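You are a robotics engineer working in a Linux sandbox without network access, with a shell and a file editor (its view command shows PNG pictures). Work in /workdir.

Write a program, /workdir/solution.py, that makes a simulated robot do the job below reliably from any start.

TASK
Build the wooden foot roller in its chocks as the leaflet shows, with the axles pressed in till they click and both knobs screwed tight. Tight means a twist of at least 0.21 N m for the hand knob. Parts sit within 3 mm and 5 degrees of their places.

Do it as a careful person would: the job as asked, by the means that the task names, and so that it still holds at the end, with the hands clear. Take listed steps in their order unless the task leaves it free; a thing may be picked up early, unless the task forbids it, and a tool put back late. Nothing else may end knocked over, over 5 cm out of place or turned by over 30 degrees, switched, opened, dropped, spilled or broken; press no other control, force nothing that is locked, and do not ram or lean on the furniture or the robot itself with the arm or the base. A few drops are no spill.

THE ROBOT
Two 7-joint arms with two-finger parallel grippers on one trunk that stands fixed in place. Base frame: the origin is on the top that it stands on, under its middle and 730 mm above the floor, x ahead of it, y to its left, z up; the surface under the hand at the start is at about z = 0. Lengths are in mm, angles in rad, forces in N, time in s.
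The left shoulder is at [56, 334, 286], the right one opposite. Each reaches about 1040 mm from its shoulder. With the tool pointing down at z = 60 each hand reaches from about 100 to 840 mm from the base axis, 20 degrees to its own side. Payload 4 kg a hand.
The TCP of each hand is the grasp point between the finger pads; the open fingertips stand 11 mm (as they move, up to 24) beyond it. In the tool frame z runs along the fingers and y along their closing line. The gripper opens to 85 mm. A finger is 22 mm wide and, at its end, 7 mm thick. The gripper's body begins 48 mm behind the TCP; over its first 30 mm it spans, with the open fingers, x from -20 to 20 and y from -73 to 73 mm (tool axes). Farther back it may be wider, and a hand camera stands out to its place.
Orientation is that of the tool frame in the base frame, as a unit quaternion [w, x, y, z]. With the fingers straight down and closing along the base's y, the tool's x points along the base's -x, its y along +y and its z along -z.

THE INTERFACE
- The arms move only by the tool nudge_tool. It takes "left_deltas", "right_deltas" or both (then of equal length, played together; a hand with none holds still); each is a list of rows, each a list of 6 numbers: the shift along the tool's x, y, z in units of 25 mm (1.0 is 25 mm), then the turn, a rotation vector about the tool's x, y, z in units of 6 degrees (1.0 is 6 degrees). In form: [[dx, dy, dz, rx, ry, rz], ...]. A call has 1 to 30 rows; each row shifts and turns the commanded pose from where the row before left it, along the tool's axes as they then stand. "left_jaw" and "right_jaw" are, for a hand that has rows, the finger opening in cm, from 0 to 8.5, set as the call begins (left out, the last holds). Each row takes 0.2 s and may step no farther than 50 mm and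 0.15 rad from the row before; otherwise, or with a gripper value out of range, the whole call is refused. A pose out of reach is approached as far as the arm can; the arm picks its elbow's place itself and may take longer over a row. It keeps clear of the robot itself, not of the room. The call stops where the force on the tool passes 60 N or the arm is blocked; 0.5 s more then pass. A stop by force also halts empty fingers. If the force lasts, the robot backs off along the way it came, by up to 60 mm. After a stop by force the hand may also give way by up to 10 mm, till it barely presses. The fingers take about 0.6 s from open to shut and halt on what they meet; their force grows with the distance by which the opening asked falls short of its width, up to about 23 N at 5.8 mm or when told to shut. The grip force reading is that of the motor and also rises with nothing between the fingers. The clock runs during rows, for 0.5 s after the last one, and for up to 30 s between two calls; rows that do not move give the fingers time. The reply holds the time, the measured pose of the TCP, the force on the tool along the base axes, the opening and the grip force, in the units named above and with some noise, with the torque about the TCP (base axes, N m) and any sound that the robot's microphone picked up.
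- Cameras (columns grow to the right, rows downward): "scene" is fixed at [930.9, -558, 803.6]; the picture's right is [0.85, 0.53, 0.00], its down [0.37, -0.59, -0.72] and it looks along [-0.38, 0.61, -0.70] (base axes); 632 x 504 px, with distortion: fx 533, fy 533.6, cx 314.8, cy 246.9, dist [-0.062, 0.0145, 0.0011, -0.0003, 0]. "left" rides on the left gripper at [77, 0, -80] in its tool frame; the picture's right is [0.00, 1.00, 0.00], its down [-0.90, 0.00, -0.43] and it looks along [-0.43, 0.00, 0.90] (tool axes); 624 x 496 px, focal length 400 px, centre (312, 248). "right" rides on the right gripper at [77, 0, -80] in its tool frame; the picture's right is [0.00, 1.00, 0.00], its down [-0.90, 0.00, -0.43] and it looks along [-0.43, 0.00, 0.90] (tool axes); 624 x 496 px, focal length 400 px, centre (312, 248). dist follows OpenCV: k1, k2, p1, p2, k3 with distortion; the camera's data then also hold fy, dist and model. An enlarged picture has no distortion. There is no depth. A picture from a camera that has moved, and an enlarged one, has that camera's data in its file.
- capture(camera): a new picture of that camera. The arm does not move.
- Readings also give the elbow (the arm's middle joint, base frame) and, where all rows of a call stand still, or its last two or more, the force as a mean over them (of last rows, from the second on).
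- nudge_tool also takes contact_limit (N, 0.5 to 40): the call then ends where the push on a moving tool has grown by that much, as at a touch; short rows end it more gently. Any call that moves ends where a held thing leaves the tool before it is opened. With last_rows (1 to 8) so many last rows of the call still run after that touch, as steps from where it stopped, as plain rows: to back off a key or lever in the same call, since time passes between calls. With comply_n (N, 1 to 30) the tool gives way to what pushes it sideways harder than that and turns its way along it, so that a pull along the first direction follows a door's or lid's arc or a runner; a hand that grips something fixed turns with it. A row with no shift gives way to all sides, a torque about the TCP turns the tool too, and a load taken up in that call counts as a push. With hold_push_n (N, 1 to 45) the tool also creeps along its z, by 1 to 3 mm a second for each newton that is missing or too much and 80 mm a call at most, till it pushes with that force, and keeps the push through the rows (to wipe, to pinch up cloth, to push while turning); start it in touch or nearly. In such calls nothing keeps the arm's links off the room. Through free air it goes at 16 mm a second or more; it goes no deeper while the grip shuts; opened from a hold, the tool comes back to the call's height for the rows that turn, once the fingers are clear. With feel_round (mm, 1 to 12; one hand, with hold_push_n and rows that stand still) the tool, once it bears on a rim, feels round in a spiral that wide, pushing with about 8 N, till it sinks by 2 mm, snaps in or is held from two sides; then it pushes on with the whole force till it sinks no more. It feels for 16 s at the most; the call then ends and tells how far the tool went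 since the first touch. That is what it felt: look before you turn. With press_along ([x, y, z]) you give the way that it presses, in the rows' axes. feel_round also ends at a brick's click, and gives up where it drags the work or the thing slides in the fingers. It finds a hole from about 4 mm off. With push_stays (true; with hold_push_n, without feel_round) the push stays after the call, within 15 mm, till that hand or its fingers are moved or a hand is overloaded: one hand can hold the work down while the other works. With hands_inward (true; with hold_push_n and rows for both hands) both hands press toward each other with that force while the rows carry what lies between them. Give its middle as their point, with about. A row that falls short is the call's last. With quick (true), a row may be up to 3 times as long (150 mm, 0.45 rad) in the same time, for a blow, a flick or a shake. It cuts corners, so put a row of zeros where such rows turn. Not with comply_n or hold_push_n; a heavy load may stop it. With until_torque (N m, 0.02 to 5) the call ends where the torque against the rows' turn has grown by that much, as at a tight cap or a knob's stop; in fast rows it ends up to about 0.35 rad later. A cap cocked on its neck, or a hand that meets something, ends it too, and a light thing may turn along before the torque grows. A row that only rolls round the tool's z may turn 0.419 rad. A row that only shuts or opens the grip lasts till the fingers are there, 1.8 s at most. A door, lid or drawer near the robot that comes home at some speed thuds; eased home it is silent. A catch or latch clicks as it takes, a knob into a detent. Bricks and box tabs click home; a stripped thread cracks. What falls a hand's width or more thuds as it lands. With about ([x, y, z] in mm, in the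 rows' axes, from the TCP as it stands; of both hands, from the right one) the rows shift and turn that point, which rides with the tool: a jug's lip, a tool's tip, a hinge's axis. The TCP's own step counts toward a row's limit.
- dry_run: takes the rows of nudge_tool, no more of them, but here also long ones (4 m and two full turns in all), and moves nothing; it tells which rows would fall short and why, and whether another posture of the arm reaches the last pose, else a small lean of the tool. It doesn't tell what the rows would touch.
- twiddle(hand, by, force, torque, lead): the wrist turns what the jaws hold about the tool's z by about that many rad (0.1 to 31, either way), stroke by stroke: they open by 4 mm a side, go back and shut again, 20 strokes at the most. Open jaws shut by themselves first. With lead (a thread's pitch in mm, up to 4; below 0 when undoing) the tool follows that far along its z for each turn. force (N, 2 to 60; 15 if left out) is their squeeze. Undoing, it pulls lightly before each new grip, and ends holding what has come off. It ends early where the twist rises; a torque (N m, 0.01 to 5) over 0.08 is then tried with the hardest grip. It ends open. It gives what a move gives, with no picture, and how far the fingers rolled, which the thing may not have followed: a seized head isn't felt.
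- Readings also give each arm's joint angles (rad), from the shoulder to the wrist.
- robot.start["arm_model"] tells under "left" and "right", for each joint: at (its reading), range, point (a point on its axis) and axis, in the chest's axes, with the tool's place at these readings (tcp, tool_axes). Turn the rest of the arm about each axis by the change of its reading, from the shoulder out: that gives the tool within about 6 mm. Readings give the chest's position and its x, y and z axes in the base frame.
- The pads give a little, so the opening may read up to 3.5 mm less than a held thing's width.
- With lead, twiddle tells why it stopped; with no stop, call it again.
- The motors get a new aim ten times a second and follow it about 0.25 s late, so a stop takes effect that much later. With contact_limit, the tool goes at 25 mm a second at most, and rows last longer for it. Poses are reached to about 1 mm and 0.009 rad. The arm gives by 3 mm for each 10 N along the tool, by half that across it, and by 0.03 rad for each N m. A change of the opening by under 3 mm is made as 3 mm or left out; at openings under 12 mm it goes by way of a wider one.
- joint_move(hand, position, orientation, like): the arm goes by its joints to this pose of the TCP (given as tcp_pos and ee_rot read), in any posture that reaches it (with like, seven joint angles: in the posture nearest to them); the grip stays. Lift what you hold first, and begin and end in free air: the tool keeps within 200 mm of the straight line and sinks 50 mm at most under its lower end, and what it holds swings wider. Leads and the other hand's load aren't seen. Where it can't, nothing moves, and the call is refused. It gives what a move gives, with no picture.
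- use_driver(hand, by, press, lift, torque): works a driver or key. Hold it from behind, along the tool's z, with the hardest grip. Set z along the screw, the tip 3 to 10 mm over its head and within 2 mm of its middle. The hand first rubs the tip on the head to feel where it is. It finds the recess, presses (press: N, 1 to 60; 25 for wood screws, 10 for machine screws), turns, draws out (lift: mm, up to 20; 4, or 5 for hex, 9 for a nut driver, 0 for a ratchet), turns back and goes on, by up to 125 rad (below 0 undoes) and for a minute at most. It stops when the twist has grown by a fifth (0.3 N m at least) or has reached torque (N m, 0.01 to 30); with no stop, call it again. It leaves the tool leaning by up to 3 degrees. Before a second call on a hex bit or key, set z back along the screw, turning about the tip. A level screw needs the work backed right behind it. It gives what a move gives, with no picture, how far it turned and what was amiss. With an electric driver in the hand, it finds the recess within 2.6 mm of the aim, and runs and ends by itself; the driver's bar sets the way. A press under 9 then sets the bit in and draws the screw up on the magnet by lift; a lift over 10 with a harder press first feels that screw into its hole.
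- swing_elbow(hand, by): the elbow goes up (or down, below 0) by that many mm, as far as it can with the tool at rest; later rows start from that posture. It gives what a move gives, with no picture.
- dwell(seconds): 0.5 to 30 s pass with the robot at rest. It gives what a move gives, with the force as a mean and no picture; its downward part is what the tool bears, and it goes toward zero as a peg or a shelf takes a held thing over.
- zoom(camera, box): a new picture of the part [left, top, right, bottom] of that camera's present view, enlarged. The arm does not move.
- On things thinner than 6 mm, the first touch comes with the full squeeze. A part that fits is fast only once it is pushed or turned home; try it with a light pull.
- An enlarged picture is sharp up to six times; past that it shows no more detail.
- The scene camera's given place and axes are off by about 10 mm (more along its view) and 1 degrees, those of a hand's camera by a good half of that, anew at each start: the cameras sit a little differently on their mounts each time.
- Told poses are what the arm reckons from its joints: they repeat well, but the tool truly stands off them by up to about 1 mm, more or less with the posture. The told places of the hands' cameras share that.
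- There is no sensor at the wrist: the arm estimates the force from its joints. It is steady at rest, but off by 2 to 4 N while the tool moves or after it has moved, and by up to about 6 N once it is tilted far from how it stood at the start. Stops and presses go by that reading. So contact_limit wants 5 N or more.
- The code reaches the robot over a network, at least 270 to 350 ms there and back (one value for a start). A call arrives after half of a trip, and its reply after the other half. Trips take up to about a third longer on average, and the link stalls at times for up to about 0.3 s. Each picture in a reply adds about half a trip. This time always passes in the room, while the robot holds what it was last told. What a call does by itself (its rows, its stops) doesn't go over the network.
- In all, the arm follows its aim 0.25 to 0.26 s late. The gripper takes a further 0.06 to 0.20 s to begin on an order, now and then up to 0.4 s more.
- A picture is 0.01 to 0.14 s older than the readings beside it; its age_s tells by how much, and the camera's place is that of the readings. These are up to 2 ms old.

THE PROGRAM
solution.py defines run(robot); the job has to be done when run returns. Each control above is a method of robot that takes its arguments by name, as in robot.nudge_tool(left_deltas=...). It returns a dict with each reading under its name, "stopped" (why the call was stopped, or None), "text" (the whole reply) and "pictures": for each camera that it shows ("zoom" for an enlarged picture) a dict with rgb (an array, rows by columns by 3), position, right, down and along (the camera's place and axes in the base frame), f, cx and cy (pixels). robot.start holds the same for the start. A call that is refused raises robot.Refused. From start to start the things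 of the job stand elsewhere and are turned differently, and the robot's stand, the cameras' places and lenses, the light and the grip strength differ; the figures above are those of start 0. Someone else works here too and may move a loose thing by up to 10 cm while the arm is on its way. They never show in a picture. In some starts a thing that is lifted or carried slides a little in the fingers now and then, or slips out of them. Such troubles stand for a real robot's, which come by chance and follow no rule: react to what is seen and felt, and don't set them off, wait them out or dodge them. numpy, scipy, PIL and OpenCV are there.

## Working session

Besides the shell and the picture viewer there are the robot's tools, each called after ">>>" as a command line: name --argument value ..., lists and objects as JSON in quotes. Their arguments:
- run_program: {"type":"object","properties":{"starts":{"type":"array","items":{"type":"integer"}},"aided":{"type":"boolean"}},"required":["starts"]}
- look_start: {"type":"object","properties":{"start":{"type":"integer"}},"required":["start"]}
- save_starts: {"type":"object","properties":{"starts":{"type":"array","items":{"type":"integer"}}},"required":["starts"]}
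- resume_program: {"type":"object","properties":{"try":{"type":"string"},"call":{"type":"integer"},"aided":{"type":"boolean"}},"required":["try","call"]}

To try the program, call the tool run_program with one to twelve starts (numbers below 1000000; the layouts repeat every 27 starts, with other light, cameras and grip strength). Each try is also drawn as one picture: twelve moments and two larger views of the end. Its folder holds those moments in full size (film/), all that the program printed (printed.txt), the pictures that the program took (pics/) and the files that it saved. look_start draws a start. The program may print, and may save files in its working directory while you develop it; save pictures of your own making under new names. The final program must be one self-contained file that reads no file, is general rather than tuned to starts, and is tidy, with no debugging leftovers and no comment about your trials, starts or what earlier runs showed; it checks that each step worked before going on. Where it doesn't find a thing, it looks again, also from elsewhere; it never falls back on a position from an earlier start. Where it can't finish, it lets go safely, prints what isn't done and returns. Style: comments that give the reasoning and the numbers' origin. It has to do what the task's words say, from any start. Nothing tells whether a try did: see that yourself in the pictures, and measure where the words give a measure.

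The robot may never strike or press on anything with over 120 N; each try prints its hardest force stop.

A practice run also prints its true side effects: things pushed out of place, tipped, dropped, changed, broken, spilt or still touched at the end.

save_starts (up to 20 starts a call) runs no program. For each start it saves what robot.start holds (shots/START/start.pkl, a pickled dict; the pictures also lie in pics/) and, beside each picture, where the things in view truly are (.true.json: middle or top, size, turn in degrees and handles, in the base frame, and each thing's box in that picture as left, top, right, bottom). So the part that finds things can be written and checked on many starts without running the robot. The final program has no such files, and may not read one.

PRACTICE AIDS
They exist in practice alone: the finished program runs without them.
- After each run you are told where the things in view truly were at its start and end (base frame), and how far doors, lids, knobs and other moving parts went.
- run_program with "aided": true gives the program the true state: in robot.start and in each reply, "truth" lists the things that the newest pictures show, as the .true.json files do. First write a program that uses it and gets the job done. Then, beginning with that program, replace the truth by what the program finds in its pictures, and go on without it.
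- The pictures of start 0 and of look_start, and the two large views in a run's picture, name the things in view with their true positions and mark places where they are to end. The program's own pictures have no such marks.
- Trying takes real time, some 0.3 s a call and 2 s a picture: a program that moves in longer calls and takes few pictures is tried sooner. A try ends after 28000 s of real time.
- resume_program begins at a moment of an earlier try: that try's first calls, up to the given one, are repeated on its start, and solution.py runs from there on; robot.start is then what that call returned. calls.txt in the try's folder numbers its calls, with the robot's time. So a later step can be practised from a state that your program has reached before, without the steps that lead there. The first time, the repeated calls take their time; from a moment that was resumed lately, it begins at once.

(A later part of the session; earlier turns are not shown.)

```bash
cd /workdir && ls -la . src dev tmp && cat build.sh && cat src/00_head.py src/10_view.py
```

```text
.:
total 76
drwxr-xr-x 10 agent agent  4096 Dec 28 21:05 .
drwxr-xr-x 22 root  root   4096 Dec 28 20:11 ..
drwxr-xr-x  2 agent agent  4096 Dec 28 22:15 __pycache__
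-rwxr-xr-x  1 agent agent   161 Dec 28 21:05 build.sh
drwxr-xr-x  2 agent agent  4096 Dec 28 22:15 dev
drwxr-xr-x  2 agent agent  4096 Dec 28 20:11 pics
drwxr-xr-x 18 agent agent  4096 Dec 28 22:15 runs
drwxr-xr-x 42 agent agent  4096 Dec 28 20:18 shots
-rw-r--r--  1 agent agent 23979 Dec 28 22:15 solution.py
drwxr-xr-x  2 agent agent  4096 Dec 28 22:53 src
drwxr-xr-x  3 agent agent  4096 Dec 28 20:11 start0
drwxr-xr-x  2 agent agent  4096 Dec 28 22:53 tmp
-rw-r--r--  1 agent agent   671 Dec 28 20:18 tools_m.py

dev:
total 64
drwxr-xr-x  2 agent agent 4096 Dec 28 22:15 .
drwxr-xr-x 10 agent agent 4096 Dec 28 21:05 ..
-rw-r--r--  1 agent agent 2332 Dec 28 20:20 base.py
-rw-r--r--  1 agent agent 2786 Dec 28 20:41 base2.py
-rw-r--r--  1 agent agent 1061 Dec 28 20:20 e1.py
-rw-r--r--  1 agent agent 1008 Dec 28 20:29 e2.py
-rw-r--r--  1 agent agent 1407 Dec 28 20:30 e3.py
-rw-r--r--  1 agent agent 1114 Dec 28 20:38 e4.py
-rw-r--r--  1 agent agent 2028 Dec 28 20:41 e5.py
-rw-r--r--  1 agent agent 5416 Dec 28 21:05 e6.py
-rw-r--r--  1 agent agent 1586 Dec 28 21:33 e7.py
-rw-r--r--  1 agent agent  431 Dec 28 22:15 e8.py
-rw-r--r--  1 agent agent 1869 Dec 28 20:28 geo.py
-rw-r--r--  1 agent agent 2737 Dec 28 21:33 log.py
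-rw-r--r--  1 agent agent 1684 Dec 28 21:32 off.py

src:
total 52
drwxr-xr-x  2 agent agent  4096 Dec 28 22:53 .
drwxr-xr-x 10 agent agent  4096 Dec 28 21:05 ..
-rw-r--r--  1 agent agent  2909 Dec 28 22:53 00_head.py
-rw-r--r--  1 agent agent 12728 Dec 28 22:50 10_view.py
-rw-r--r--  1 agent agent 13820 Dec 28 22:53 20_parts.py
-rw-r--r--  1 agent agent  6054 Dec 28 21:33 30_arm.py

tmp:
total 10564
drwxr-xr-x  2 agent agent    4096 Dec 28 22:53 .
drwxr-xr-x 10 agent agent    4096 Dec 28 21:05 ..
-rw-r--r--  1 agent agent 1076094 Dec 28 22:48 a.png
-rw-r--r--  1 agent agent 4826817 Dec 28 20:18 b.png
-rw-r--r--  1 agent agent 4849598 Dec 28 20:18 c.png
-rw-r--r--  1 agent agent     851 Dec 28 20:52 c1.py
-rw-r--r--  1 agent agent     698 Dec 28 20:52 c2.py
-rw-r--r--  1 agent agent     176 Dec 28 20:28 corr4r.npy
-rw-r--r--  1 agent agent    1351 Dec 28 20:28 g1.py
-rw-r--r--  1 agent agent    1702 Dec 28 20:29 g2.py
-rw-r--r--  1 agent agent    1385 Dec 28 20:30 g3.py
-rw-r--r--  1 agent agent     345 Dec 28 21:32 k1.py
-rw-r--r--  1 agent agent     567 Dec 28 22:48 k2.py
-rw-r--r--  1 agent agent    1726 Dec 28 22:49 k3.py
-rw-r--r--  1 agent agent     980 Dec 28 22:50 k4.py
-rw-r--r--  1 agent agent    1125 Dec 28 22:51 k5.py
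-rw-r--r--  1 agent agent     953 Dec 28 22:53 k6.py
-rw-r--r--  1 agent agent     530 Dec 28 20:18 t.py
#!/bin/bash
# build.sh [extra dev files...]  -> solution.py
cd /workdir; cat src/*.py "$@" > solution.py; python3 -m py_compile solution.py && wc -l solution.py
"""Builds the wooden foot roller as its leaflet shows.

Lengths are in mm and angles in degrees, in the robot's base frame, unless a name or a comment says otherwise.
"""
import itertools

import cv2
import numpy as np
from scipy import ndimage
from scipy.optimize import least_squares
from scipy.spatial.transform import Rotation

# ---------------------------------------------------------------------------
# The kit. Its sizes are measured from pictures; where things stand is found anew each time.
# ---------------------------------------------------------------------------

MAT_TOP = 12.0
MAT_SIZE = (856.0, 316.0)          # the chocks are screwed to the middle of the mat's board
CHOCKS_SIZE = (312.0, 74.0)
RAIL_SIZE = (284.0, 46.0)
RAIL_THICKNESS = 16.0
RAIL_TOP = MAT_TOP + RAIL_THICKNESS
PITCH = 40.0
AXLE_PLACES = (-80.0, -40.0, 0.0, 40.0, 80.0)
ROD_PLACE = 122.0
TOP_PLACES = (-ROD_PLACE,) + AXLE_PLACES + (ROD_PLACE,)
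BASE_HOLE_RADIUS = 4.0
TOP_HOLE_RADIUS = 4.55
BORE_RADIUS = 4.3
ROD_TOP = 152.0
AXLE_TOP = 136.0                   # the same in the stand and, pressed home, in the rail
STAND_SIZE = (220.0, 37.0)
STAND_TOP = 36.0
STAND_PLACES = (-90.0, -45.0, 0.0, 45.0, 90.0)

# The round parts, each with its radius and its length.
ROLLERS = ("ribbed", "studded", "waisted")
SIZES = {**{kind: (16.0, 46.0) for kind in ROLLERS}, "spacer": (10.0, 94.0), "knob": (16.0, 24.0), "axle": (4.0, 120.0)}
RIB_PITCH = 46.0 / 6

# The leaflet's steps 3 and 4: which roller goes on which axle.
LAYERS = (("ribbed", "studded", "waisted", "studded", "ribbed"),
          ("studded", "ribbed", "waisted", "ribbed", "studded"))

GREEN = 0.17   # log(green / red) is 0.2 to 0.45 on the mat, about 0 on the knobs and under 0 on all else

# ---------------------------------------------------------------------------
# The hand, in its tool frame
# ---------------------------------------------------------------------------

CAMERA_POS = np.array([77.0, 0.0, -79.4])
CAMERA_AXES = Rotation.from_euler("zy", [90, -25.48], degrees=True).as_matrix()   # right, down, along
PALM = 48.0                        # how far behind the TCP the body begins


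def fingertip(gap):
    """How far the fingertips stand beyond the TCP: they swing on 57 mm links, from 11 mm when wide open."""
    return float(np.sqrt(57.15 ** 2 - (gap / 2 - 5.1) ** 2) - 32.2)


def finger_hulls(gap):
    """The corners of the fingers and their links, as four convex pieces."""
    g, tip = gap / 2, fingertip(gap)
    knuckle = 60 + 0.155 * gap
    finger = [(11, g, tip), (11, g + 7, tip), (11, g + 15, tip - 36), (11, g, tip - 38)]
    links = [(13, g, tip - 38), (13, g + 15, tip - 36), (14, g + 32, tip - 42), (16, knuckle, -78), (20, 8, -78),
             (20, g - 2, tip - 46)]
    return [np.array([(sx * x, sy * y, z) for x, y, z in piece for sx in (-1, 1)], float)
            for piece in (finger, links) for sy in (-1, 1)]


# ---------------------------------------------------------------------------
# Pictures
# ---------------------------------------------------------------------------

def unit(degrees):
    """The level unit vector(s) at this bearing."""
    a = np.radians(degrees)
    return np.stack([np.cos(a), np.sin(a), np.zeros_like(a)], -1)


def bearing(v):
    return float(np.degrees(np.arctan2(v[1], v[0])))


def level(v):
    """The level length of a vector."""
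    return float(np.hypot(v[0], v[1]))


def at_height(p, z):
    return np.array([p[0], p[1], z], float)


def wrap(degrees, period=360.0):
    return (degrees + period / 2) % period - period / 2


def nearest_rotation(m):
    u, _, vt = np.linalg.svd(m)
    return u @ vt


class View:
    """One picture of a hand's camera, with the camera's corrected place."""

    def __init__(self, picture, gap, fix=np.zeros(6)):
        self.rgb = np.asarray(picture["rgb"], np.float32)
        self.red = np.ascontiguousarray(self.rgb[..., 0])   # wood, paint and stain all reflect red best
        soft = cv2.GaussianBlur(self.rgb, (0, 0), 0.8) + 6.0
        self.green = np.log(soft[..., 1] / soft[..., 0])
        mat = soft[..., 1][self.green > GREEN]
        self.light = float(np.median(mat)) if mat.size > 2000 else 105.0   # the mat's green, as a yardstick for brightness
        self.told_rot = nearest_rotation(np.array([picture[k] for k in ("right", "down", "along")], float).T)
        self.told_pos = np.array(picture["position"], float)
        self.f = float(picture["f"])
        self.centre = np.array([picture["cx"], picture["cy"]], float)
        # The camera's axes are told ten times finer than the tool's quaternion, so the tool's come from them.
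        self.tool_rot = self.told_rot @ CAMERA_AXES.T
        self.tool_pos = self.told_pos - self.tool_rot @ CAMERA_POS
        self.gap = gap
        self.correct(fix)

    def correct(self, fix):
        """Applies the mount's error: a shift (mm) and a rotation vector (rad) in the camera's axes."""
        self.pos = self.told_pos + self.told_rot @ fix[:3]
        self.rot = self.told_rot @ Rotation.from_rotvec(fix[3:]).as_matrix()
        self._open = None

    def pixel(self, points):
        q = (np.asarray(points, float) - self.pos) @ self.rot
        return q[..., :2] / np.maximum(q[..., 2:], 1.0) * self.f + self.centre

    def ray(self, pixels):
        q = (np.asarray(pixels, float) - self.centre) / self.f
        return np.concatenate([q, np.ones_like(q[..., :1])], -1) @ self.rot.T

    def drop(self, point, z):
        """Where the line of sight through a point meets the height z."""
        d = np.asarray(point, float) - self.pos
        return self.pos + d * (z - self.pos[2]) / d[..., 2:]

    def sample(self, points, image):
        uv = self.pixel(points).astype(np.float32)
        grid = uv.reshape(-1, uv.shape[-2], 2) if uv.ndim > 1 else uv.reshape(1, 1, 2)
        out = cv2.remap(image, grid, None, cv2.INTER_LINEAR, borderMode=cv2.BORDER_CONSTANT)
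        return out.reshape(uv.shape[:-1] + image.shape[2:])

    def sees(self, points):
        """Whether points fall in the picture and clear of the hand's own fingers."""
        if self._open is None:
            mask = np.ones(self.red.shape, np.uint8)
            for corners in finger_hulls(self.gap):
                uv = self.pixel(self.tool_pos + corners @ self.tool_rot.T)
                cv2.fillConvexPoly(mask, cv2.convexHull(np.clip(uv, -1e4, 1e4).astype(np.int32)), 0)
            self._open = cv2.erode(mask, np.ones((7, 7), np.uint8)).astype(np.float32)
        return self.sample(points, self._open) > 0.99

    def mm_per_pixel(self, point):
        return float(np.linalg.norm(point - self.pos)) / self.f

    def plan(self, z, step=1.0, reach=480.0):
        """The points of a level grid at the height z that covers what the picture shows near the camera."""
        h, w = self.red.shape
        rays = self.ray([[0, 0], [w, 0], [w, h], [0, h]])
        rays[:, 2] = np.minimum(rays[:, 2], -0.05)
        xy = (rays * (z - self.pos[2]) / rays[:, 2:])[:, :2].clip(-reach, reach) + self.pos[:2]
        x, y = np.meshgrid(*(np.arange(a, b + step, step) for a, b in zip(xy.min(0), xy.max(0))), indexing="ij")
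        return np.dstack([x, y, np.full_like(x, z)])


def peaks(score, least, apart):
    """The indices of a map's local maxima over a threshold, best first."""
    top = (score >= least) & (score >= ndimage.maximum_filter(score, apart))
    return sorted(zip(*np.nonzero(top)), key=lambda ij: -score[ij])


def dark_spots(view, z, least=0.25):
    """Places at the height z where something the size of a bore is darker than all round it."""
    grid = view.plan(z)
    shade = np.log(view.sample(grid, view.red) + 8.0)
    inside = cv2.GaussianBlur(shade, (0, 0), 1.6)
    outside = cv2.GaussianBlur(shade, (0, 0), 1.2)
    ring = np.stack([np.roll(outside, np.rint(7 * u[:2]).astype(int), (0, 1)) for u in unit(np.arange(0, 360, 30))])
    # The second darkest of twelve places on the ring counts, so that a rod may cross it.
    score = (np.partition(ring, 1, axis=0)[1] - inside) * view.sees(grid)
    return [grid[ij] for ij in peaks(score, least, 7)]


def fit_circle(view, centre, radius, slack=2.0, sign=1, gamma=1.0):
    """Fits a level circle to the edge round a dark spot (a bright one with sign -1).

    Gives its middle, its radius and the share of the rim that lies on it within half a pixel or 0.3 mm.
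    """
    spokes = unit(np.arange(0, 360, 7.5))
    middle = np.array(centre, float)
    pixel = view.mm_per_pixel(middle)
    tolerance = max(0.3, 0.5 * pixel)
    fitted = radius
    for reach in (slack, 0.6 * slack, 0.4 * slack):
        steps = np.arange(max(radius - reach - 1, 0.2), radius + reach + 1, 0.05)
        profile = view.sample(middle + spokes[:, None] * steps[:, None], view.red) ** gamma
        slope = sign * ndimage.gaussian_filter1d(profile, 12 * pixel + 2, axis=1, order=1, mode="nearest")
        slope[:, np.abs(steps - radius) > reach + 0.3] = -np.inf
        edge = steps[slope.argmax(1)]
        terms = np.c_[spokes[:, :2], np.ones(len(spokes))]
        weight = np.ones(len(spokes))
        for _ in range(8):
            fit = np.linalg.lstsq(terms * weight[:, None], edge * weight, rcond=None)[0]
            miss = edge - terms @ fit
            weight = 1 / (1 + (miss / tolerance) ** 2)
        middle[:2] += fit[:2]
        fitted = fit[2]
    return middle, float(fitted), float(np.mean(np.abs(miss) < tolerance))


def triangulate(sightings):
    """The point nearest to the lines of sight of (view, point on the line) pairs."""
    normal, right = np.zeros((3, 3)), np.zeros(3)
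    for view, point in sightings:
        d = (point - view.pos) / np.linalg.norm(point - view.pos)
        across = np.eye(3) - np.outer(d, d)
        normal += across
        right += across @ view.pos
    return np.linalg.solve(normal, right)


# ---------------------------------------------------------------------------
# The rails, by their holes
# ---------------------------------------------------------------------------

class Rail:
    """The place of a rail or of the axles' stand: the middle of its top face and the bearing of its length."""

    def __init__(self, middle, angle):
        self.middle = np.array(middle, float)
        self.angle = 90 + wrap(angle - 90, 180)   # a rail is the same both ways round; its length points left

    def point(self, along, ahead=0.0, z=None):
        p = self.middle + along * unit(self.angle) + ahead * unit(self.angle - 90)
        return p if z is None else at_height(p, z)

    def local(self, points):
        """Gives (along, ahead) of points."""
        d = np.asarray(points) - self.middle
        return d @ unit(self.angle), d @ unit(self.angle - 90)

    def covers(self, points, size, margin=0.0):
        along, ahead = self.local(points)
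        return (np.abs(along) < size[0] / 2 + margin) & (np.abs(ahead) < size[1] / 2 + margin)

    def corners(self, size, low, high):
        return np.array([self.point(s * size[0] / 2, t * size[1] / 2, z) for s in (-1, 1) for t in (-1, 1) for z in (low, high)])

    @staticmethod
    def through(places, points):
        """The rail whose holes at these places along it lie nearest to the points."""
        slope, middle = np.polyfit(places, np.array(points), 1)
        way = unit(bearing(slope))
        return Rail(np.mean(points, 0) - np.mean(places) * way, bearing(slope))


def measure_hole(view, guess, radius, slack=2.0):
    """The middle of a hole of this radius in wood near the guess, or None."""
    if not view.sees(guess + (radius + 2) * unit(np.arange(0, 360, 45))).all():
        return None
    middle, fitted, share = fit_circle(view, guess, radius, slack)
    ring = view.sample(middle + (radius + 2) * unit(np.arange(0, 360, 30)), view.red)
    core = view.sample(middle + 0.4 * radius * unit(np.arange(0, 360, 60)), view.red)
    good = share > 0.85 and abs(fitted - radius) < 0.8 and core.mean() < 0.6 * np.median(ring)
    return middle if good else None


def hole_rows(view, z, radius):
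    """Rows of holes 40 mm apart at the height z, each as a list of (whole pitches from its first, middle)."""
    holes = [measure_hole(view, spot, radius) for spot in dark_spots(view, z)]
    holes = np.array([h for h in holes if h is not None]).reshape(-1, 3)
    rows = {}
    for a, b in itertools.combinations(holes, 2):
        if abs(level(b - a) - PITCH) > 1.6:
            continue
        way = (b - a) / level(b - a)
        along, aside = (holes - a) @ way, np.cross(holes - a, way)[:, 2]
        count = np.rint(along / level(b - a))
        # The allowance grows with the distance, and takes in the outer holes' 2 mm wider pitch.
        on = (np.abs(aside) < 1 + 0.02 * np.abs(along)) & (np.abs(along - count * level(b - a)) < 2.5 + 0.02 * np.abs(along))
        members = np.nonzero(on & (np.abs(count) < 7))[0]
        members = members[np.argsort(count[members])]
        rows[frozenset(members)] = [(int(count[i] - count[members[0]]), holes[i]) for i in members]
    return sorted(rows.values(), key=len, reverse=True)


def find_base_rail(view):
    """The rail in the chocks: just five holes in a row, and the chocks' wood beside all its four corners."""
    for row in hole_rows(view, RAIL_TOP, BASE_HOLE_RADIUS):
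        if [n for n, _ in row] == [0, 1, 2, 3, 4]:
            rail = Rail.through(AXLE_PLACES, [p for _, p in row])
            corners = np.array([rail.point(s, t, 22) for s in (-137, 137) for t in (-29, 29)])
            if view.sees(corners).all() and (view.sample(corners, view.green) < GREEN / 2).all():
                return rail
    return None


def find_top_rail(view, z=RAIL_TOP):
    """The loose rail: seven holes in a row, of which the outer ones and three more must show."""
    for row in hole_rows(view, z, TOP_HOLE_RADIUS):
        if len(row) >= 5 and row[-1][0] == 6:
            return Rail.through([TOP_PLACES[n] for n, _ in row], [p for _, p in row])
    return None


def base_holes(view, rail):
    """The base rail's holes that show within half a pitch of where they are expected, by their places along it."""
    spots = np.array(dark_spots(view, RAIL_TOP)).reshape(-1, 3)
    found = {}
    for place in AXLE_PLACES:
        for spot in spots[np.linalg.norm(spots - rail.point(place), axis=1) < 19]:
            middle = measure_hole(view, spot, BASE_HOLE_RADIUS)
            if middle is not None:
                found[place] = middle
    return found


def adjust_camera(views, rail, fix):
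    """Solves for the camera's mounting error and the base rail's place together (a bundle adjustment).

    Gives the error, the rail, how many views showed three holes or more, and the misfit in pixels.
    """
    sightings = []
    for view in views:
        view.correct(fix)
        holes = base_holes(view, rail)
        if len(holes) >= 3:
            sightings.append((view, list(holes), view.pixel(np.array(list(holes.values())))))
    if not sightings:
        return fix, rail, 0, np.inf

    def misfit(x):
        guess = Rail([x[6], x[7], RAIL_TOP], x[8])
        parts = [x[:3] / 25, x[3:6] / 0.045]   # a weak pull to the told mount: five times its stated error per pixel
        for view, places, pixels in sightings:
            view.correct(x[:6])
            parts.append((view.pixel(np.array([guess.point(s) for s in places])) - pixels).ravel())
        return np.concatenate(parts)

    x = least_squares(misfit, np.r_[fix, rail.middle[:2], rail.angle], loss="soft_l1", f_scale=0.4, x_scale="jac").x
    error = float(np.sqrt(np.mean(misfit(x)[6:] ** 2)))
    return x[:6], Rail([x[6], x[7], RAIL_TOP], x[8]), len(sightings), error
```

```bash
cd /workdir && cat src/20_parts.py src/30_arm.py
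```

```text
# ---------------------------------------------------------------------------
# The loose parts
# ---------------------------------------------------------------------------

class Part:
    """A round part: its kind, its middle and, if it lies on its side, the bearing of its axis."""

    def __init__(self, kind, middle, lying=None):
        self.kind, self.middle, self.lying = kind, np.array(middle, float), lying
        self.radius, self.length = SIZES[kind]

    @property
    def axis(self):
        return np.array([0.0, 0.0, 1.0]) if self.lying is None else unit(self.lying)

    @property
    def top(self):
        return self.middle + [0, 0, self.length / 2 if self.lying is None else self.radius]

    def outline(self, grow=0.0):
        """Points round both its ends."""
        ring = (self.radius + grow) * unit(np.arange(0, 360, 15))
        if self.lying is not None:
            ring = ring[:, :1] * unit(self.lying + 90) + ring[:, 1:2] * [0, 0, 1]
        return np.concatenate([self.middle + ring + s * (self.length / 2 + grow) * self.axis for s in (-1, 1)])


def ground(base, point):
    """The height of what a part at this place rests on: the mat or the table."""
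    return MAT_TOP if base.covers(point, MAT_SIZE, 5) else 0.0


def rim(view, bore):
    """The radius at which most spokes from a bore cross an edge, and how strong that edge is."""
    steps = np.arange(6.5, 21, 0.25)
    profile = np.log(view.sample(bore + unit(np.arange(0, 360, 10))[:, None] * steps[:, None], view.rgb) + 8)
    slope = 4 * np.linalg.norm(ndimage.gaussian_filter1d(profile, 2.5, axis=1, order=1, mode="nearest"), axis=2)
    strength = np.percentile(ndimage.maximum_filter1d(slope, 7, axis=1), 45, axis=0) * (steps >= 8.5)
    return steps[strength.argmax()], strength.max()


def bores(view):
    """The tops of upright rollers and spacers, as (kind, a point on the line of sight).

    All are measured at the height of a roller's top, where a spacer's 10 mm rim looks like 11 to 13.
    A hole in a rail has no rim. The limits lie between the figures measured for each kind.
    """
    found = []
    for spot in dark_spots(view, MAT_TOP + SIZES["ribbed"][1], 0.3):
        bore, radius, share = fit_circle(view, spot, BORE_RADIUS)
        if share < 0.85 or not 3.5 < radius < 5.8 or not view.sees(bore + 9 * unit(np.arange(0, 360, 45))).all():
            continue
        red, green, blue = np.median(view.sample(bore + 7.8 * unit(np.arange(0, 360, 15)), view.rgb), 0) + 6
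        edge, strength = rim(view, bore)
        if strength < 0.1 or not 10.4 < edge < 18.5 or green > 1.05 * red or blue < 0.5 * green:
            continue
        if np.log(red / green) + 0.5 * np.log(red / view.light) > 0.58 and red > 1.4 * green:
            kind = "waisted"
        elif green < 1.35 * view.light:
            kind = "studded"
        else:
            kind = "ribbed" if edge > 14.5 else "spacer"
        found.append((kind, bore))
    return found


def painted(view, solids, grid):
    """Which points of a grid the picture shows covered by these convex things, each given by its corners."""
    mask = np.zeros(view.red.shape, np.uint8)
    for corners in solids:
        if ((corners - view.pos) @ view.rot[:, 2]).min() > 20:
            cv2.fillConvexPoly(mask, cv2.convexHull(np.clip(view.pixel(corners), -1e4, 1e4).astype(np.int32)), 255)
    return view.sample(grid, mask) > 127


def black_spots(view):
    """The knobs, as points at half their height: discs that are dark, and neither green nor brown."""
    grid = view.plan(MAT_TOP + SIZES["knob"][1] / 2, 2.0)
    colour, green = view.sample(grid, view.rgb) + 6, view.sample(grid, view.green)
    seen = view.sees(grid)
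    black = seen & (green > -0.08) & (green < GREEN) & (colour[..., 1] < 1.5 * view.light)
    reach = ndimage.distance_transform_edt(ndimage.binary_closing(black)) * 2.0
    found = []
    for ij in peaks(cv2.GaussianBlur(reach, (0, 0), 2), 9.0, 13):
        round_it = grid[ij] + 30 * unit(np.arange(0, 360, 15))
        still_black = ndimage.map_coordinates(black, ((round_it - grid[0, 0])[:, :2] / 2).T, order=0)
        if reach[ij] < 21 and still_black.mean() < 0.2 and view.sees(round_it).mean() > 0.7:
            found.append(("knob", grid[ij]))
    return found


def agreed_parts(sightings, base, tolerance):
    """Upright parts that two views or more show at the same place, from (view, kind, point on the line of sight).

    The point is a part's top, or a knob's middle; its height follows from whether it stands on the mat or beside it.
    """
    parts, sightings = [], list(sightings)
    while sightings:
        best = None
        for (view, kind, point), floor in itertools.product(sightings, (MAT_TOP, 0.0)):
            length = SIZES[kind][1]
            z = floor + (length / 2 if kind == "knob" else length)
            place = view.drop(point, z)
            if ground(base, place) != floor:
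                continue
            near = [s for s in sightings if SIZES[s[1]] == SIZES[kind] and level(s[0].drop(s[2], z) - place) < tolerance]
            if best is None or len(near) > len(best[0]):
                best = near, z, floor + length / 2
        if best is None or len(best[0]) < 2:
            break
        near, z, half = best
        kinds = [kind for _, kind, _ in near]
        part = Part(max(kinds, key=kinds.count), at_height(np.median([v.drop(p, z) for v, _, p in near], 0), half))
        sightings = [s for s in sightings if not any(s is used for used in near)]
        if not base.covers(part.middle, CHOCKS_SIZE, -6) and all(level(part.middle - p.middle) > 20 for p in parts):
            parts.append(part)
    return parts


def upright_parts(views, base):
    return (agreed_parts([(v, *found) for v in views for found in bores(v)], base, 3.5)
            + agreed_parts([(v, *found) for v in views for found in black_spots(v)], base, 7.0))


def fit_outline(views, corners, middle, reach=6.0):
    """Shifts and turns a convex thing on the mat, given by its corners, till its outline lies where the green ends.

    Gives the shift, the turn about `middle`, and the share of the outline in view that fits within 1 mm.
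    """
    shift, turn, share = np.zeros(3), 0.0, 0.0
    top = corners[:, 2].max()
    for slack in (reach, reach, 3.0, 2.0, 1.5):
        placed = Rotation.from_euler("z", turn, degrees=True).apply(corners - middle) + middle + shift
        terms, misses, in_view = [], [], 0
        for view in views:
            hull = cv2.convexHull(view.drop(placed, top)[:, :2].astype(np.float32))[:, 0].astype(float)
            sides = np.roll(hull, -1, 0) - hull
            run = np.r_[0, np.cumsum(np.linalg.norm(sides, axis=1))]
            at = np.arange(0.5, run[-1], 1.5)
            side = np.searchsorted(run, at) - 1
            way = sides[side] / np.diff(run)[side, None]
            points = np.c_[hull[side] + way * (at - run[side])[:, None], np.full(len(at), top)]
            outward = np.c_[way[:, 1], -way[:, 0], np.zeros(len(at))]
            steps = np.arange(-slack - 2, slack + 2.01, 0.1)
            line = points[:, None] + outward[:, None] * steps[:, None]
            profile, seen = view.sample(line, view.green), view.sees(line[:, [0, -1]]).all(1)
            slope = ndimage.gaussian_filter1d(np.clip(profile, -0.1, 0.3), 6, axis=1, order=1, mode="nearest")
            good = seen & (profile[:, 0] < GREEN) & (profile[:, -1] > GREEN)
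            lever = np.cross(points - middle - shift, outward)[:, 2]
            terms.append(np.c_[outward[:, :2], np.radians(lever)][good])
            misses.append(steps[slope.argmax(1)][good])
            in_view += seen.sum()
        terms, misses = np.concatenate(terms), np.concatenate(misses)
        if len(misses) < 12:
            return shift, turn, 0.0
        # The fourth unknown lets the whole outline swell, as blur makes it; the last rows keep unseen ways at rest.
        terms = np.r_[np.c_[terms, np.ones(len(terms))], np.diag([0.3, 0.3, 0.3, 2.0])]
        misses, weight = np.r_[misses, np.zeros(4)], np.ones(len(terms))
        for _ in range(10):
            fit = np.linalg.lstsq(terms * weight[:, None], misses * weight, rcond=None)[0]
            weight[:-4] = 1 / np.sqrt(1 + ((misses - terms @ fit)[:-4] / 0.5) ** 2)
        shift[:2] += fit[:2]
        turn += fit[2]
        share = np.sum(np.abs(misses - terms @ fit)[:-4] < 1.0) / in_view
    return shift, turn, float(share)


def bar_kernel(length, width, angle, step):
    """A level rectangle as weights that sum to one, on a grid of this step."""
    half = int(np.hypot(length, width) / 2 / step) + 1
    x, y = np.mgrid[-half:half + 1, -half:half + 1] * step
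    along, across = x * unit(angle)[0] + y * unit(angle)[1], y * unit(angle)[0] - x * unit(angle)[1]
    weights = np.clip((length / 2 - np.abs(along)) / step + 0.5, 0, 1) * np.clip((width / 2 - np.abs(across)) / step + 0.5, 0, 1)
    return (weights / weights.sum()).astype(np.float32), along


def bar_mean(image, length, width, angle, step):
    return cv2.filter2D(image.astype(np.float32), -1, bar_kernel(length, width, angle, step)[0], borderType=cv2.BORDER_CONSTANT)


def mat_grid(base, z, step, margin=0.0):
    """A level grid over the mat, square to the base frame."""
    corners = base.corners(MAT_SIZE, z, z)
    x, y = np.meshgrid(*(np.arange(a - margin, b + margin, step) for a, b in zip(corners.min(0)[:2], corners.max(0)[:2])),
                       indexing="ij")
    return np.dstack([x, y, np.full_like(x, z)])


def wood_map(views, grid):
    """The share of the views that show bright wood at each point of a grid."""
    seen = np.array([v.sees(grid) for v in views])
    wood = np.array([(v.sample(grid, v.green) < GREEN / 2) & (v.sample(grid, v.red) > 1.1 * v.light) for v in views])
    return (wood & seen).sum(0) / np.maximum(seen.sum(0), 1)


def find_bar(views, base, size, top, others):
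    """The wooden bar of this size on the mat, away from the chocks and from other bars (each a place and a size)."""
    step = 3.0
    grid = mat_grid(base, top, step)
    wood = wood_map(views, grid) * base.covers(grid, MAT_SIZE, -3)
    for place, extent in [(base, CHOCKS_SIZE)] + others:
        wood[place.covers(grid, extent)] = 0
    best = 0.0, None
    for angle in np.arange(0, 180, 3.0):
        inside, wider = (bar_mean(wood, size[0] + extra, size[1] + extra, angle, step) for extra in (0, 30))
        score = inside - 0.5 * (wider * (size[0] + 30) * (size[1] + 30) / (size[0] * size[1]) - inside)
        ij = np.unravel_index(score.argmax(), score.shape)
        if score[ij] > best[0]:
            best = score[ij], Rail(grid[ij], angle)
    return refine_bar(views, best[1], size) if best[0] > 0.6 else None


def refine_bar(views, bar, size):
    """The bar's place from its outline, or None if it isn't where it was thought to be."""
    shift, turn, share = fit_outline(views, bar.corners(size, MAT_TOP, bar.middle[2]), bar.middle)
    return Rail(bar.middle + shift, bar.angle + turn) if share > 0.45 else None


def likeness(view, grid, kind):
    """Which points of a grid have this kind's colour. Wooden parts have the table's colour, too."""
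    red, green, blue = np.moveaxis(cv2.GaussianBlur(view.sample(grid, view.rgb), (0, 0), 0.8) + 6, -1, 0)
    if kind == "waisted":
        return (red > 1.6 * green) & (blue > 0.6 * green)
    if kind == "studded":
        return (red > 1.03 * green) & (red < 1.75 * green) & (blue > 0.62 * green) & (red < 1.05 * view.light)
    return (red > 0.95 * green) & (red < 1.5 * green) & (blue > 0.5 * green) & (red > 0.9 * view.light)


def ribs(shade, angle, step):
    """How strongly both halves of a lying ribbed roller would show stripes of its pitch; 1 is a typical roller."""
    window, along = bar_kernel(3 * RIB_PITCH, 20, angle, step)
    waves = [window * wave(2 * np.pi * along / RIB_PITCH) for wave in (np.cos, np.sin)]
    strength = np.hypot(*(cv2.filter2D(shade, -1, (w - window * w.sum()).astype(np.float32)) for w in waves))
    halves = [ndimage.shift(strength, s * 1.5 * RIB_PITCH / step * unit(angle)[:2], order=1) for s in (-1, 1)]
    return np.sqrt(np.minimum(*halves) * (halves[0] + halves[1]) / 2) / 0.04


def lying_spots(view, base, kind, solids, near=None):
    """Parts of this kind that lie on their side, as (score, part), leaving out what known things cover.

    Without `near` the whole picture is searched coarsely, else 60 mm round that point finely.
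    """
    radius, length = SIZES[kind]
    step, turn = (1.5, 10) if near is None else (1.0, 3)
    grid = view.plan(MAT_TOP / 2 + radius, step, 300)
    if near is not None:
        x, y = np.mgrid[-90:91, -90:91] * step
        grid = np.dstack([x, y, 0 * x]) + view.drop(near, MAT_TOP / 2 + radius)
    free = view.sees(grid) & ~painted(view, solids, grid)
    like = likeness(view, grid, kind) & free
    shade = np.log(view.sample(grid, view.red) + 8)
    best, angles = np.zeros(like.shape), np.zeros(like.shape)
    area, wider = 2 * radius * length, (2 * radius + 14) * (length + 14)
    for angle in np.arange(0, 180, turn):
        inside = bar_mean(like, length, 2 * radius, angle, step)
        round_it = (bar_mean(like | ~view.sees(grid), length + 14, 2 * radius + 14, angle, step) * wider - inside * area) / (wider - area)
        score = inside - round_it
        if kind == "ribbed":
            score = np.maximum(score, np.tanh(ribs(shade, angle, step)) * (inside > 0.8))
        angles[score > best] = angle
        best = np.maximum(best, score)
    found = []
    for ij in peaks(best, 0.5, int(30 / step)):
        middle = view.drop(grid[ij], ground(base, grid[ij]) + radius)
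        if near is None or level(middle - near) < 60:
            found.append((float(best[ij]), Part(kind, middle, float(angles[ij]))))
    return found


# ---------------------------------------------------------------------------
# The arms
# ---------------------------------------------------------------------------

class Trouble(Exception):
    """A step that can't be done; the message says why."""


def tool_axes(yaw, tilt=0.0):
    """The tool's axes as columns. At yaw 0 the fingers close along y and the camera is on the robot's side.

    A tilt turns the tool about the fingers' closing line, the camera's side upward.
    """
    return Rotation.from_euler("ZY", [yaw, 180 + tilt], degrees=True).as_matrix()


class Arm:
    """One arm with its hand and camera. It keeps track of the commanded pose, as rows are steps from it."""

    def __init__(self, robot, hand):
        self.robot, self.hand = robot, hand
        self.side = 1 if hand == "left" else -1
        self.reply = robot.start
        self.fix = np.zeros(6)       # the camera's mounting error
        self.offset = np.zeros(3)    # from the TCP's reading to the TCP that goes with the camera's told place
        self.rail = None             # the base rail as this arm measures it
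        self.shoulder = np.array(robot.start["chest position"]) + robot.start["arm_model"][hand]["point"][1]
        self.adopt()

    def read(self, name):
        return np.array(self.reply[f"{self.hand}_{name}"], float)

    @property
    def pos(self):
        return self.read("tcp_pos") + self.offset

    @property
    def rot(self):
        return Rotation.from_quat(np.roll(self.read("ee_rot"), -1)).as_matrix()

    @property
    def gap(self):
        return float(self.read("finger_gap"))

    def said(self, words):
        return words in self.reply["text"]

    def call(self, control, **arguments):
        self.reply = getattr(self.robot, control)(**arguments)

    def adopt(self, near_yaw=None):
        """Takes the measured pose for the commanded one, as after a stop or a control that moves by itself."""
        self.aim, self.aim_rot = self.pos, self.rot
        if near_yaw is None:   # the last joint is in the middle of its range at a yaw of about 150 to the arm's side
            near_yaw = self.side * (150 - np.degrees(self.read("joint angles")[6]))
        self.yaw = near_yaw + wrap(bearing(self.aim_rot[:, 1]) - 90 - near_yaw)
        self.tilt = float(np.degrees(np.arctan2(self.aim_rot[2, 0], -self.aim_rot[2, 2])))

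    def move(self, pos=None, yaw=None, tilt=None, jaw=None, step=40.0, rest=0, loaded=False, **options):
        """Goes in a straight line, `step` mm a row, and rests for some rows. False if it was stopped or fell short.

        A loaded arm gives way, so that its reading says nothing of the commanded pose.
        """
        pos = self.aim if pos is None else np.array(pos, float)
        yaw = self.yaw if yaw is None else yaw
        tilt = self.tilt if tilt is None else tilt
        length = np.linalg.norm(pos - self.aim)
        count = int(np.ceil(max(1, length / step, np.hypot(yaw - self.yaw, tilt - self.tilt) / 7.5)))   # 8.6 at most
        rows, rot = [], self.aim_rot
        for share in np.arange(1, count + 1) / count:
            after = tool_axes(self.yaw + share * (yaw - self.yaw), self.tilt + share * (tilt - self.tilt))
            turn = Rotation.from_matrix(rot.T @ after).as_rotvec(degrees=True)
            rows.append(np.r_[rot.T @ (pos - self.aim) / count / 25, turn / 6].tolist())
            rot = after
        rows += [[0.0] * 6] * rest
        if jaw is not None:
            options[f"{self.hand}_jaw"] = jaw / 10
        for first in range(0, len(rows), 30):
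            self.call("nudge_tool", **{f"{self.hand}_deltas": rows[first:first + 30]}, **options)
            if self.reply["stopped"]:
                self.adopt((self.yaw + yaw) / 2)
                return False
        self.aim, self.aim_rot, self.yaw, self.tilt = pos, rot, yaw, tilt
        if loaded:
            return True
        return self.learn(self.pos, self.rot, 0.3 if length < 30 else 0.1)

    def learn(self, pos, rot, share):
        """Puts a share of the miss down to the commanded pose; the rest is chance (0.35 mm, 2 after a long move)."""
        miss, twist = pos - self.aim, Rotation.from_matrix(rot @ self.aim_rot.T).as_rotvec()
        self.aim = self.aim + share * miss
        self.aim_rot = Rotation.from_rotvec(share * twist).as_matrix() @ self.aim_rot
        return np.linalg.norm(miss) < 6 and np.linalg.norm(twist) < 0.05

    def rise(self, z, **options):
        return self.move(at_height(self.aim, z), **options)

    def touches(self, pos, limit=7.0):
        """Goes to a place at 25 mm a second; True if it met something on the way. The force reading wanders by 4 N."""
        self.move(pos, step=5.0, contact_limit=limit)
        return bool(self.reply["stopped"])

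    def set_jaw(self, gap):
        self.move(jaw=gap, rest=3, loaded=True)

    def look(self, point=None, size=None):
        """A picture from the hand's camera; with a point and a size (mm), an enlarged one of so much round it."""
        if point is None:
            picture = self.robot.capture(camera=self.hand)["pictures"][self.hand]
        else:
            q = (point - self.pos - self.rot @ CAMERA_POS) @ self.rot @ CAMERA_AXES - self.fix[:3]
            frame = np.array(self.robot.start["pictures"][self.hand]["rgb"].shape[1::-1])
            f = self.robot.start["pictures"][self.hand]["f"]
            half = frame / 2 * np.clip(size * f / q[2] / frame[1], 1 / 6, 1.0)
            middle = np.clip(q[:2] / q[2] * f + frame / 2, half, frame - half)
            box = [int(round(b)) for b in np.r_[middle - half, middle + half]]
            picture = self.robot.zoom(camera=self.hand, box=box)["pictures"]["zoom"]
        return View(picture, self.gap, self.fix)

    def reaches(self, pos, tilt=0.0, yaw=0.0, spare=0.0):
        """Whether the wrist, 310 mm behind the TCP, lies within the 735 mm of upper arm and forearm."""
        span = np.linalg.norm(pos - 310 * tool_axes(yaw, tilt)[:, 2] - self.shoulder)
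        return 290 + spare < span < 728 - spare
```

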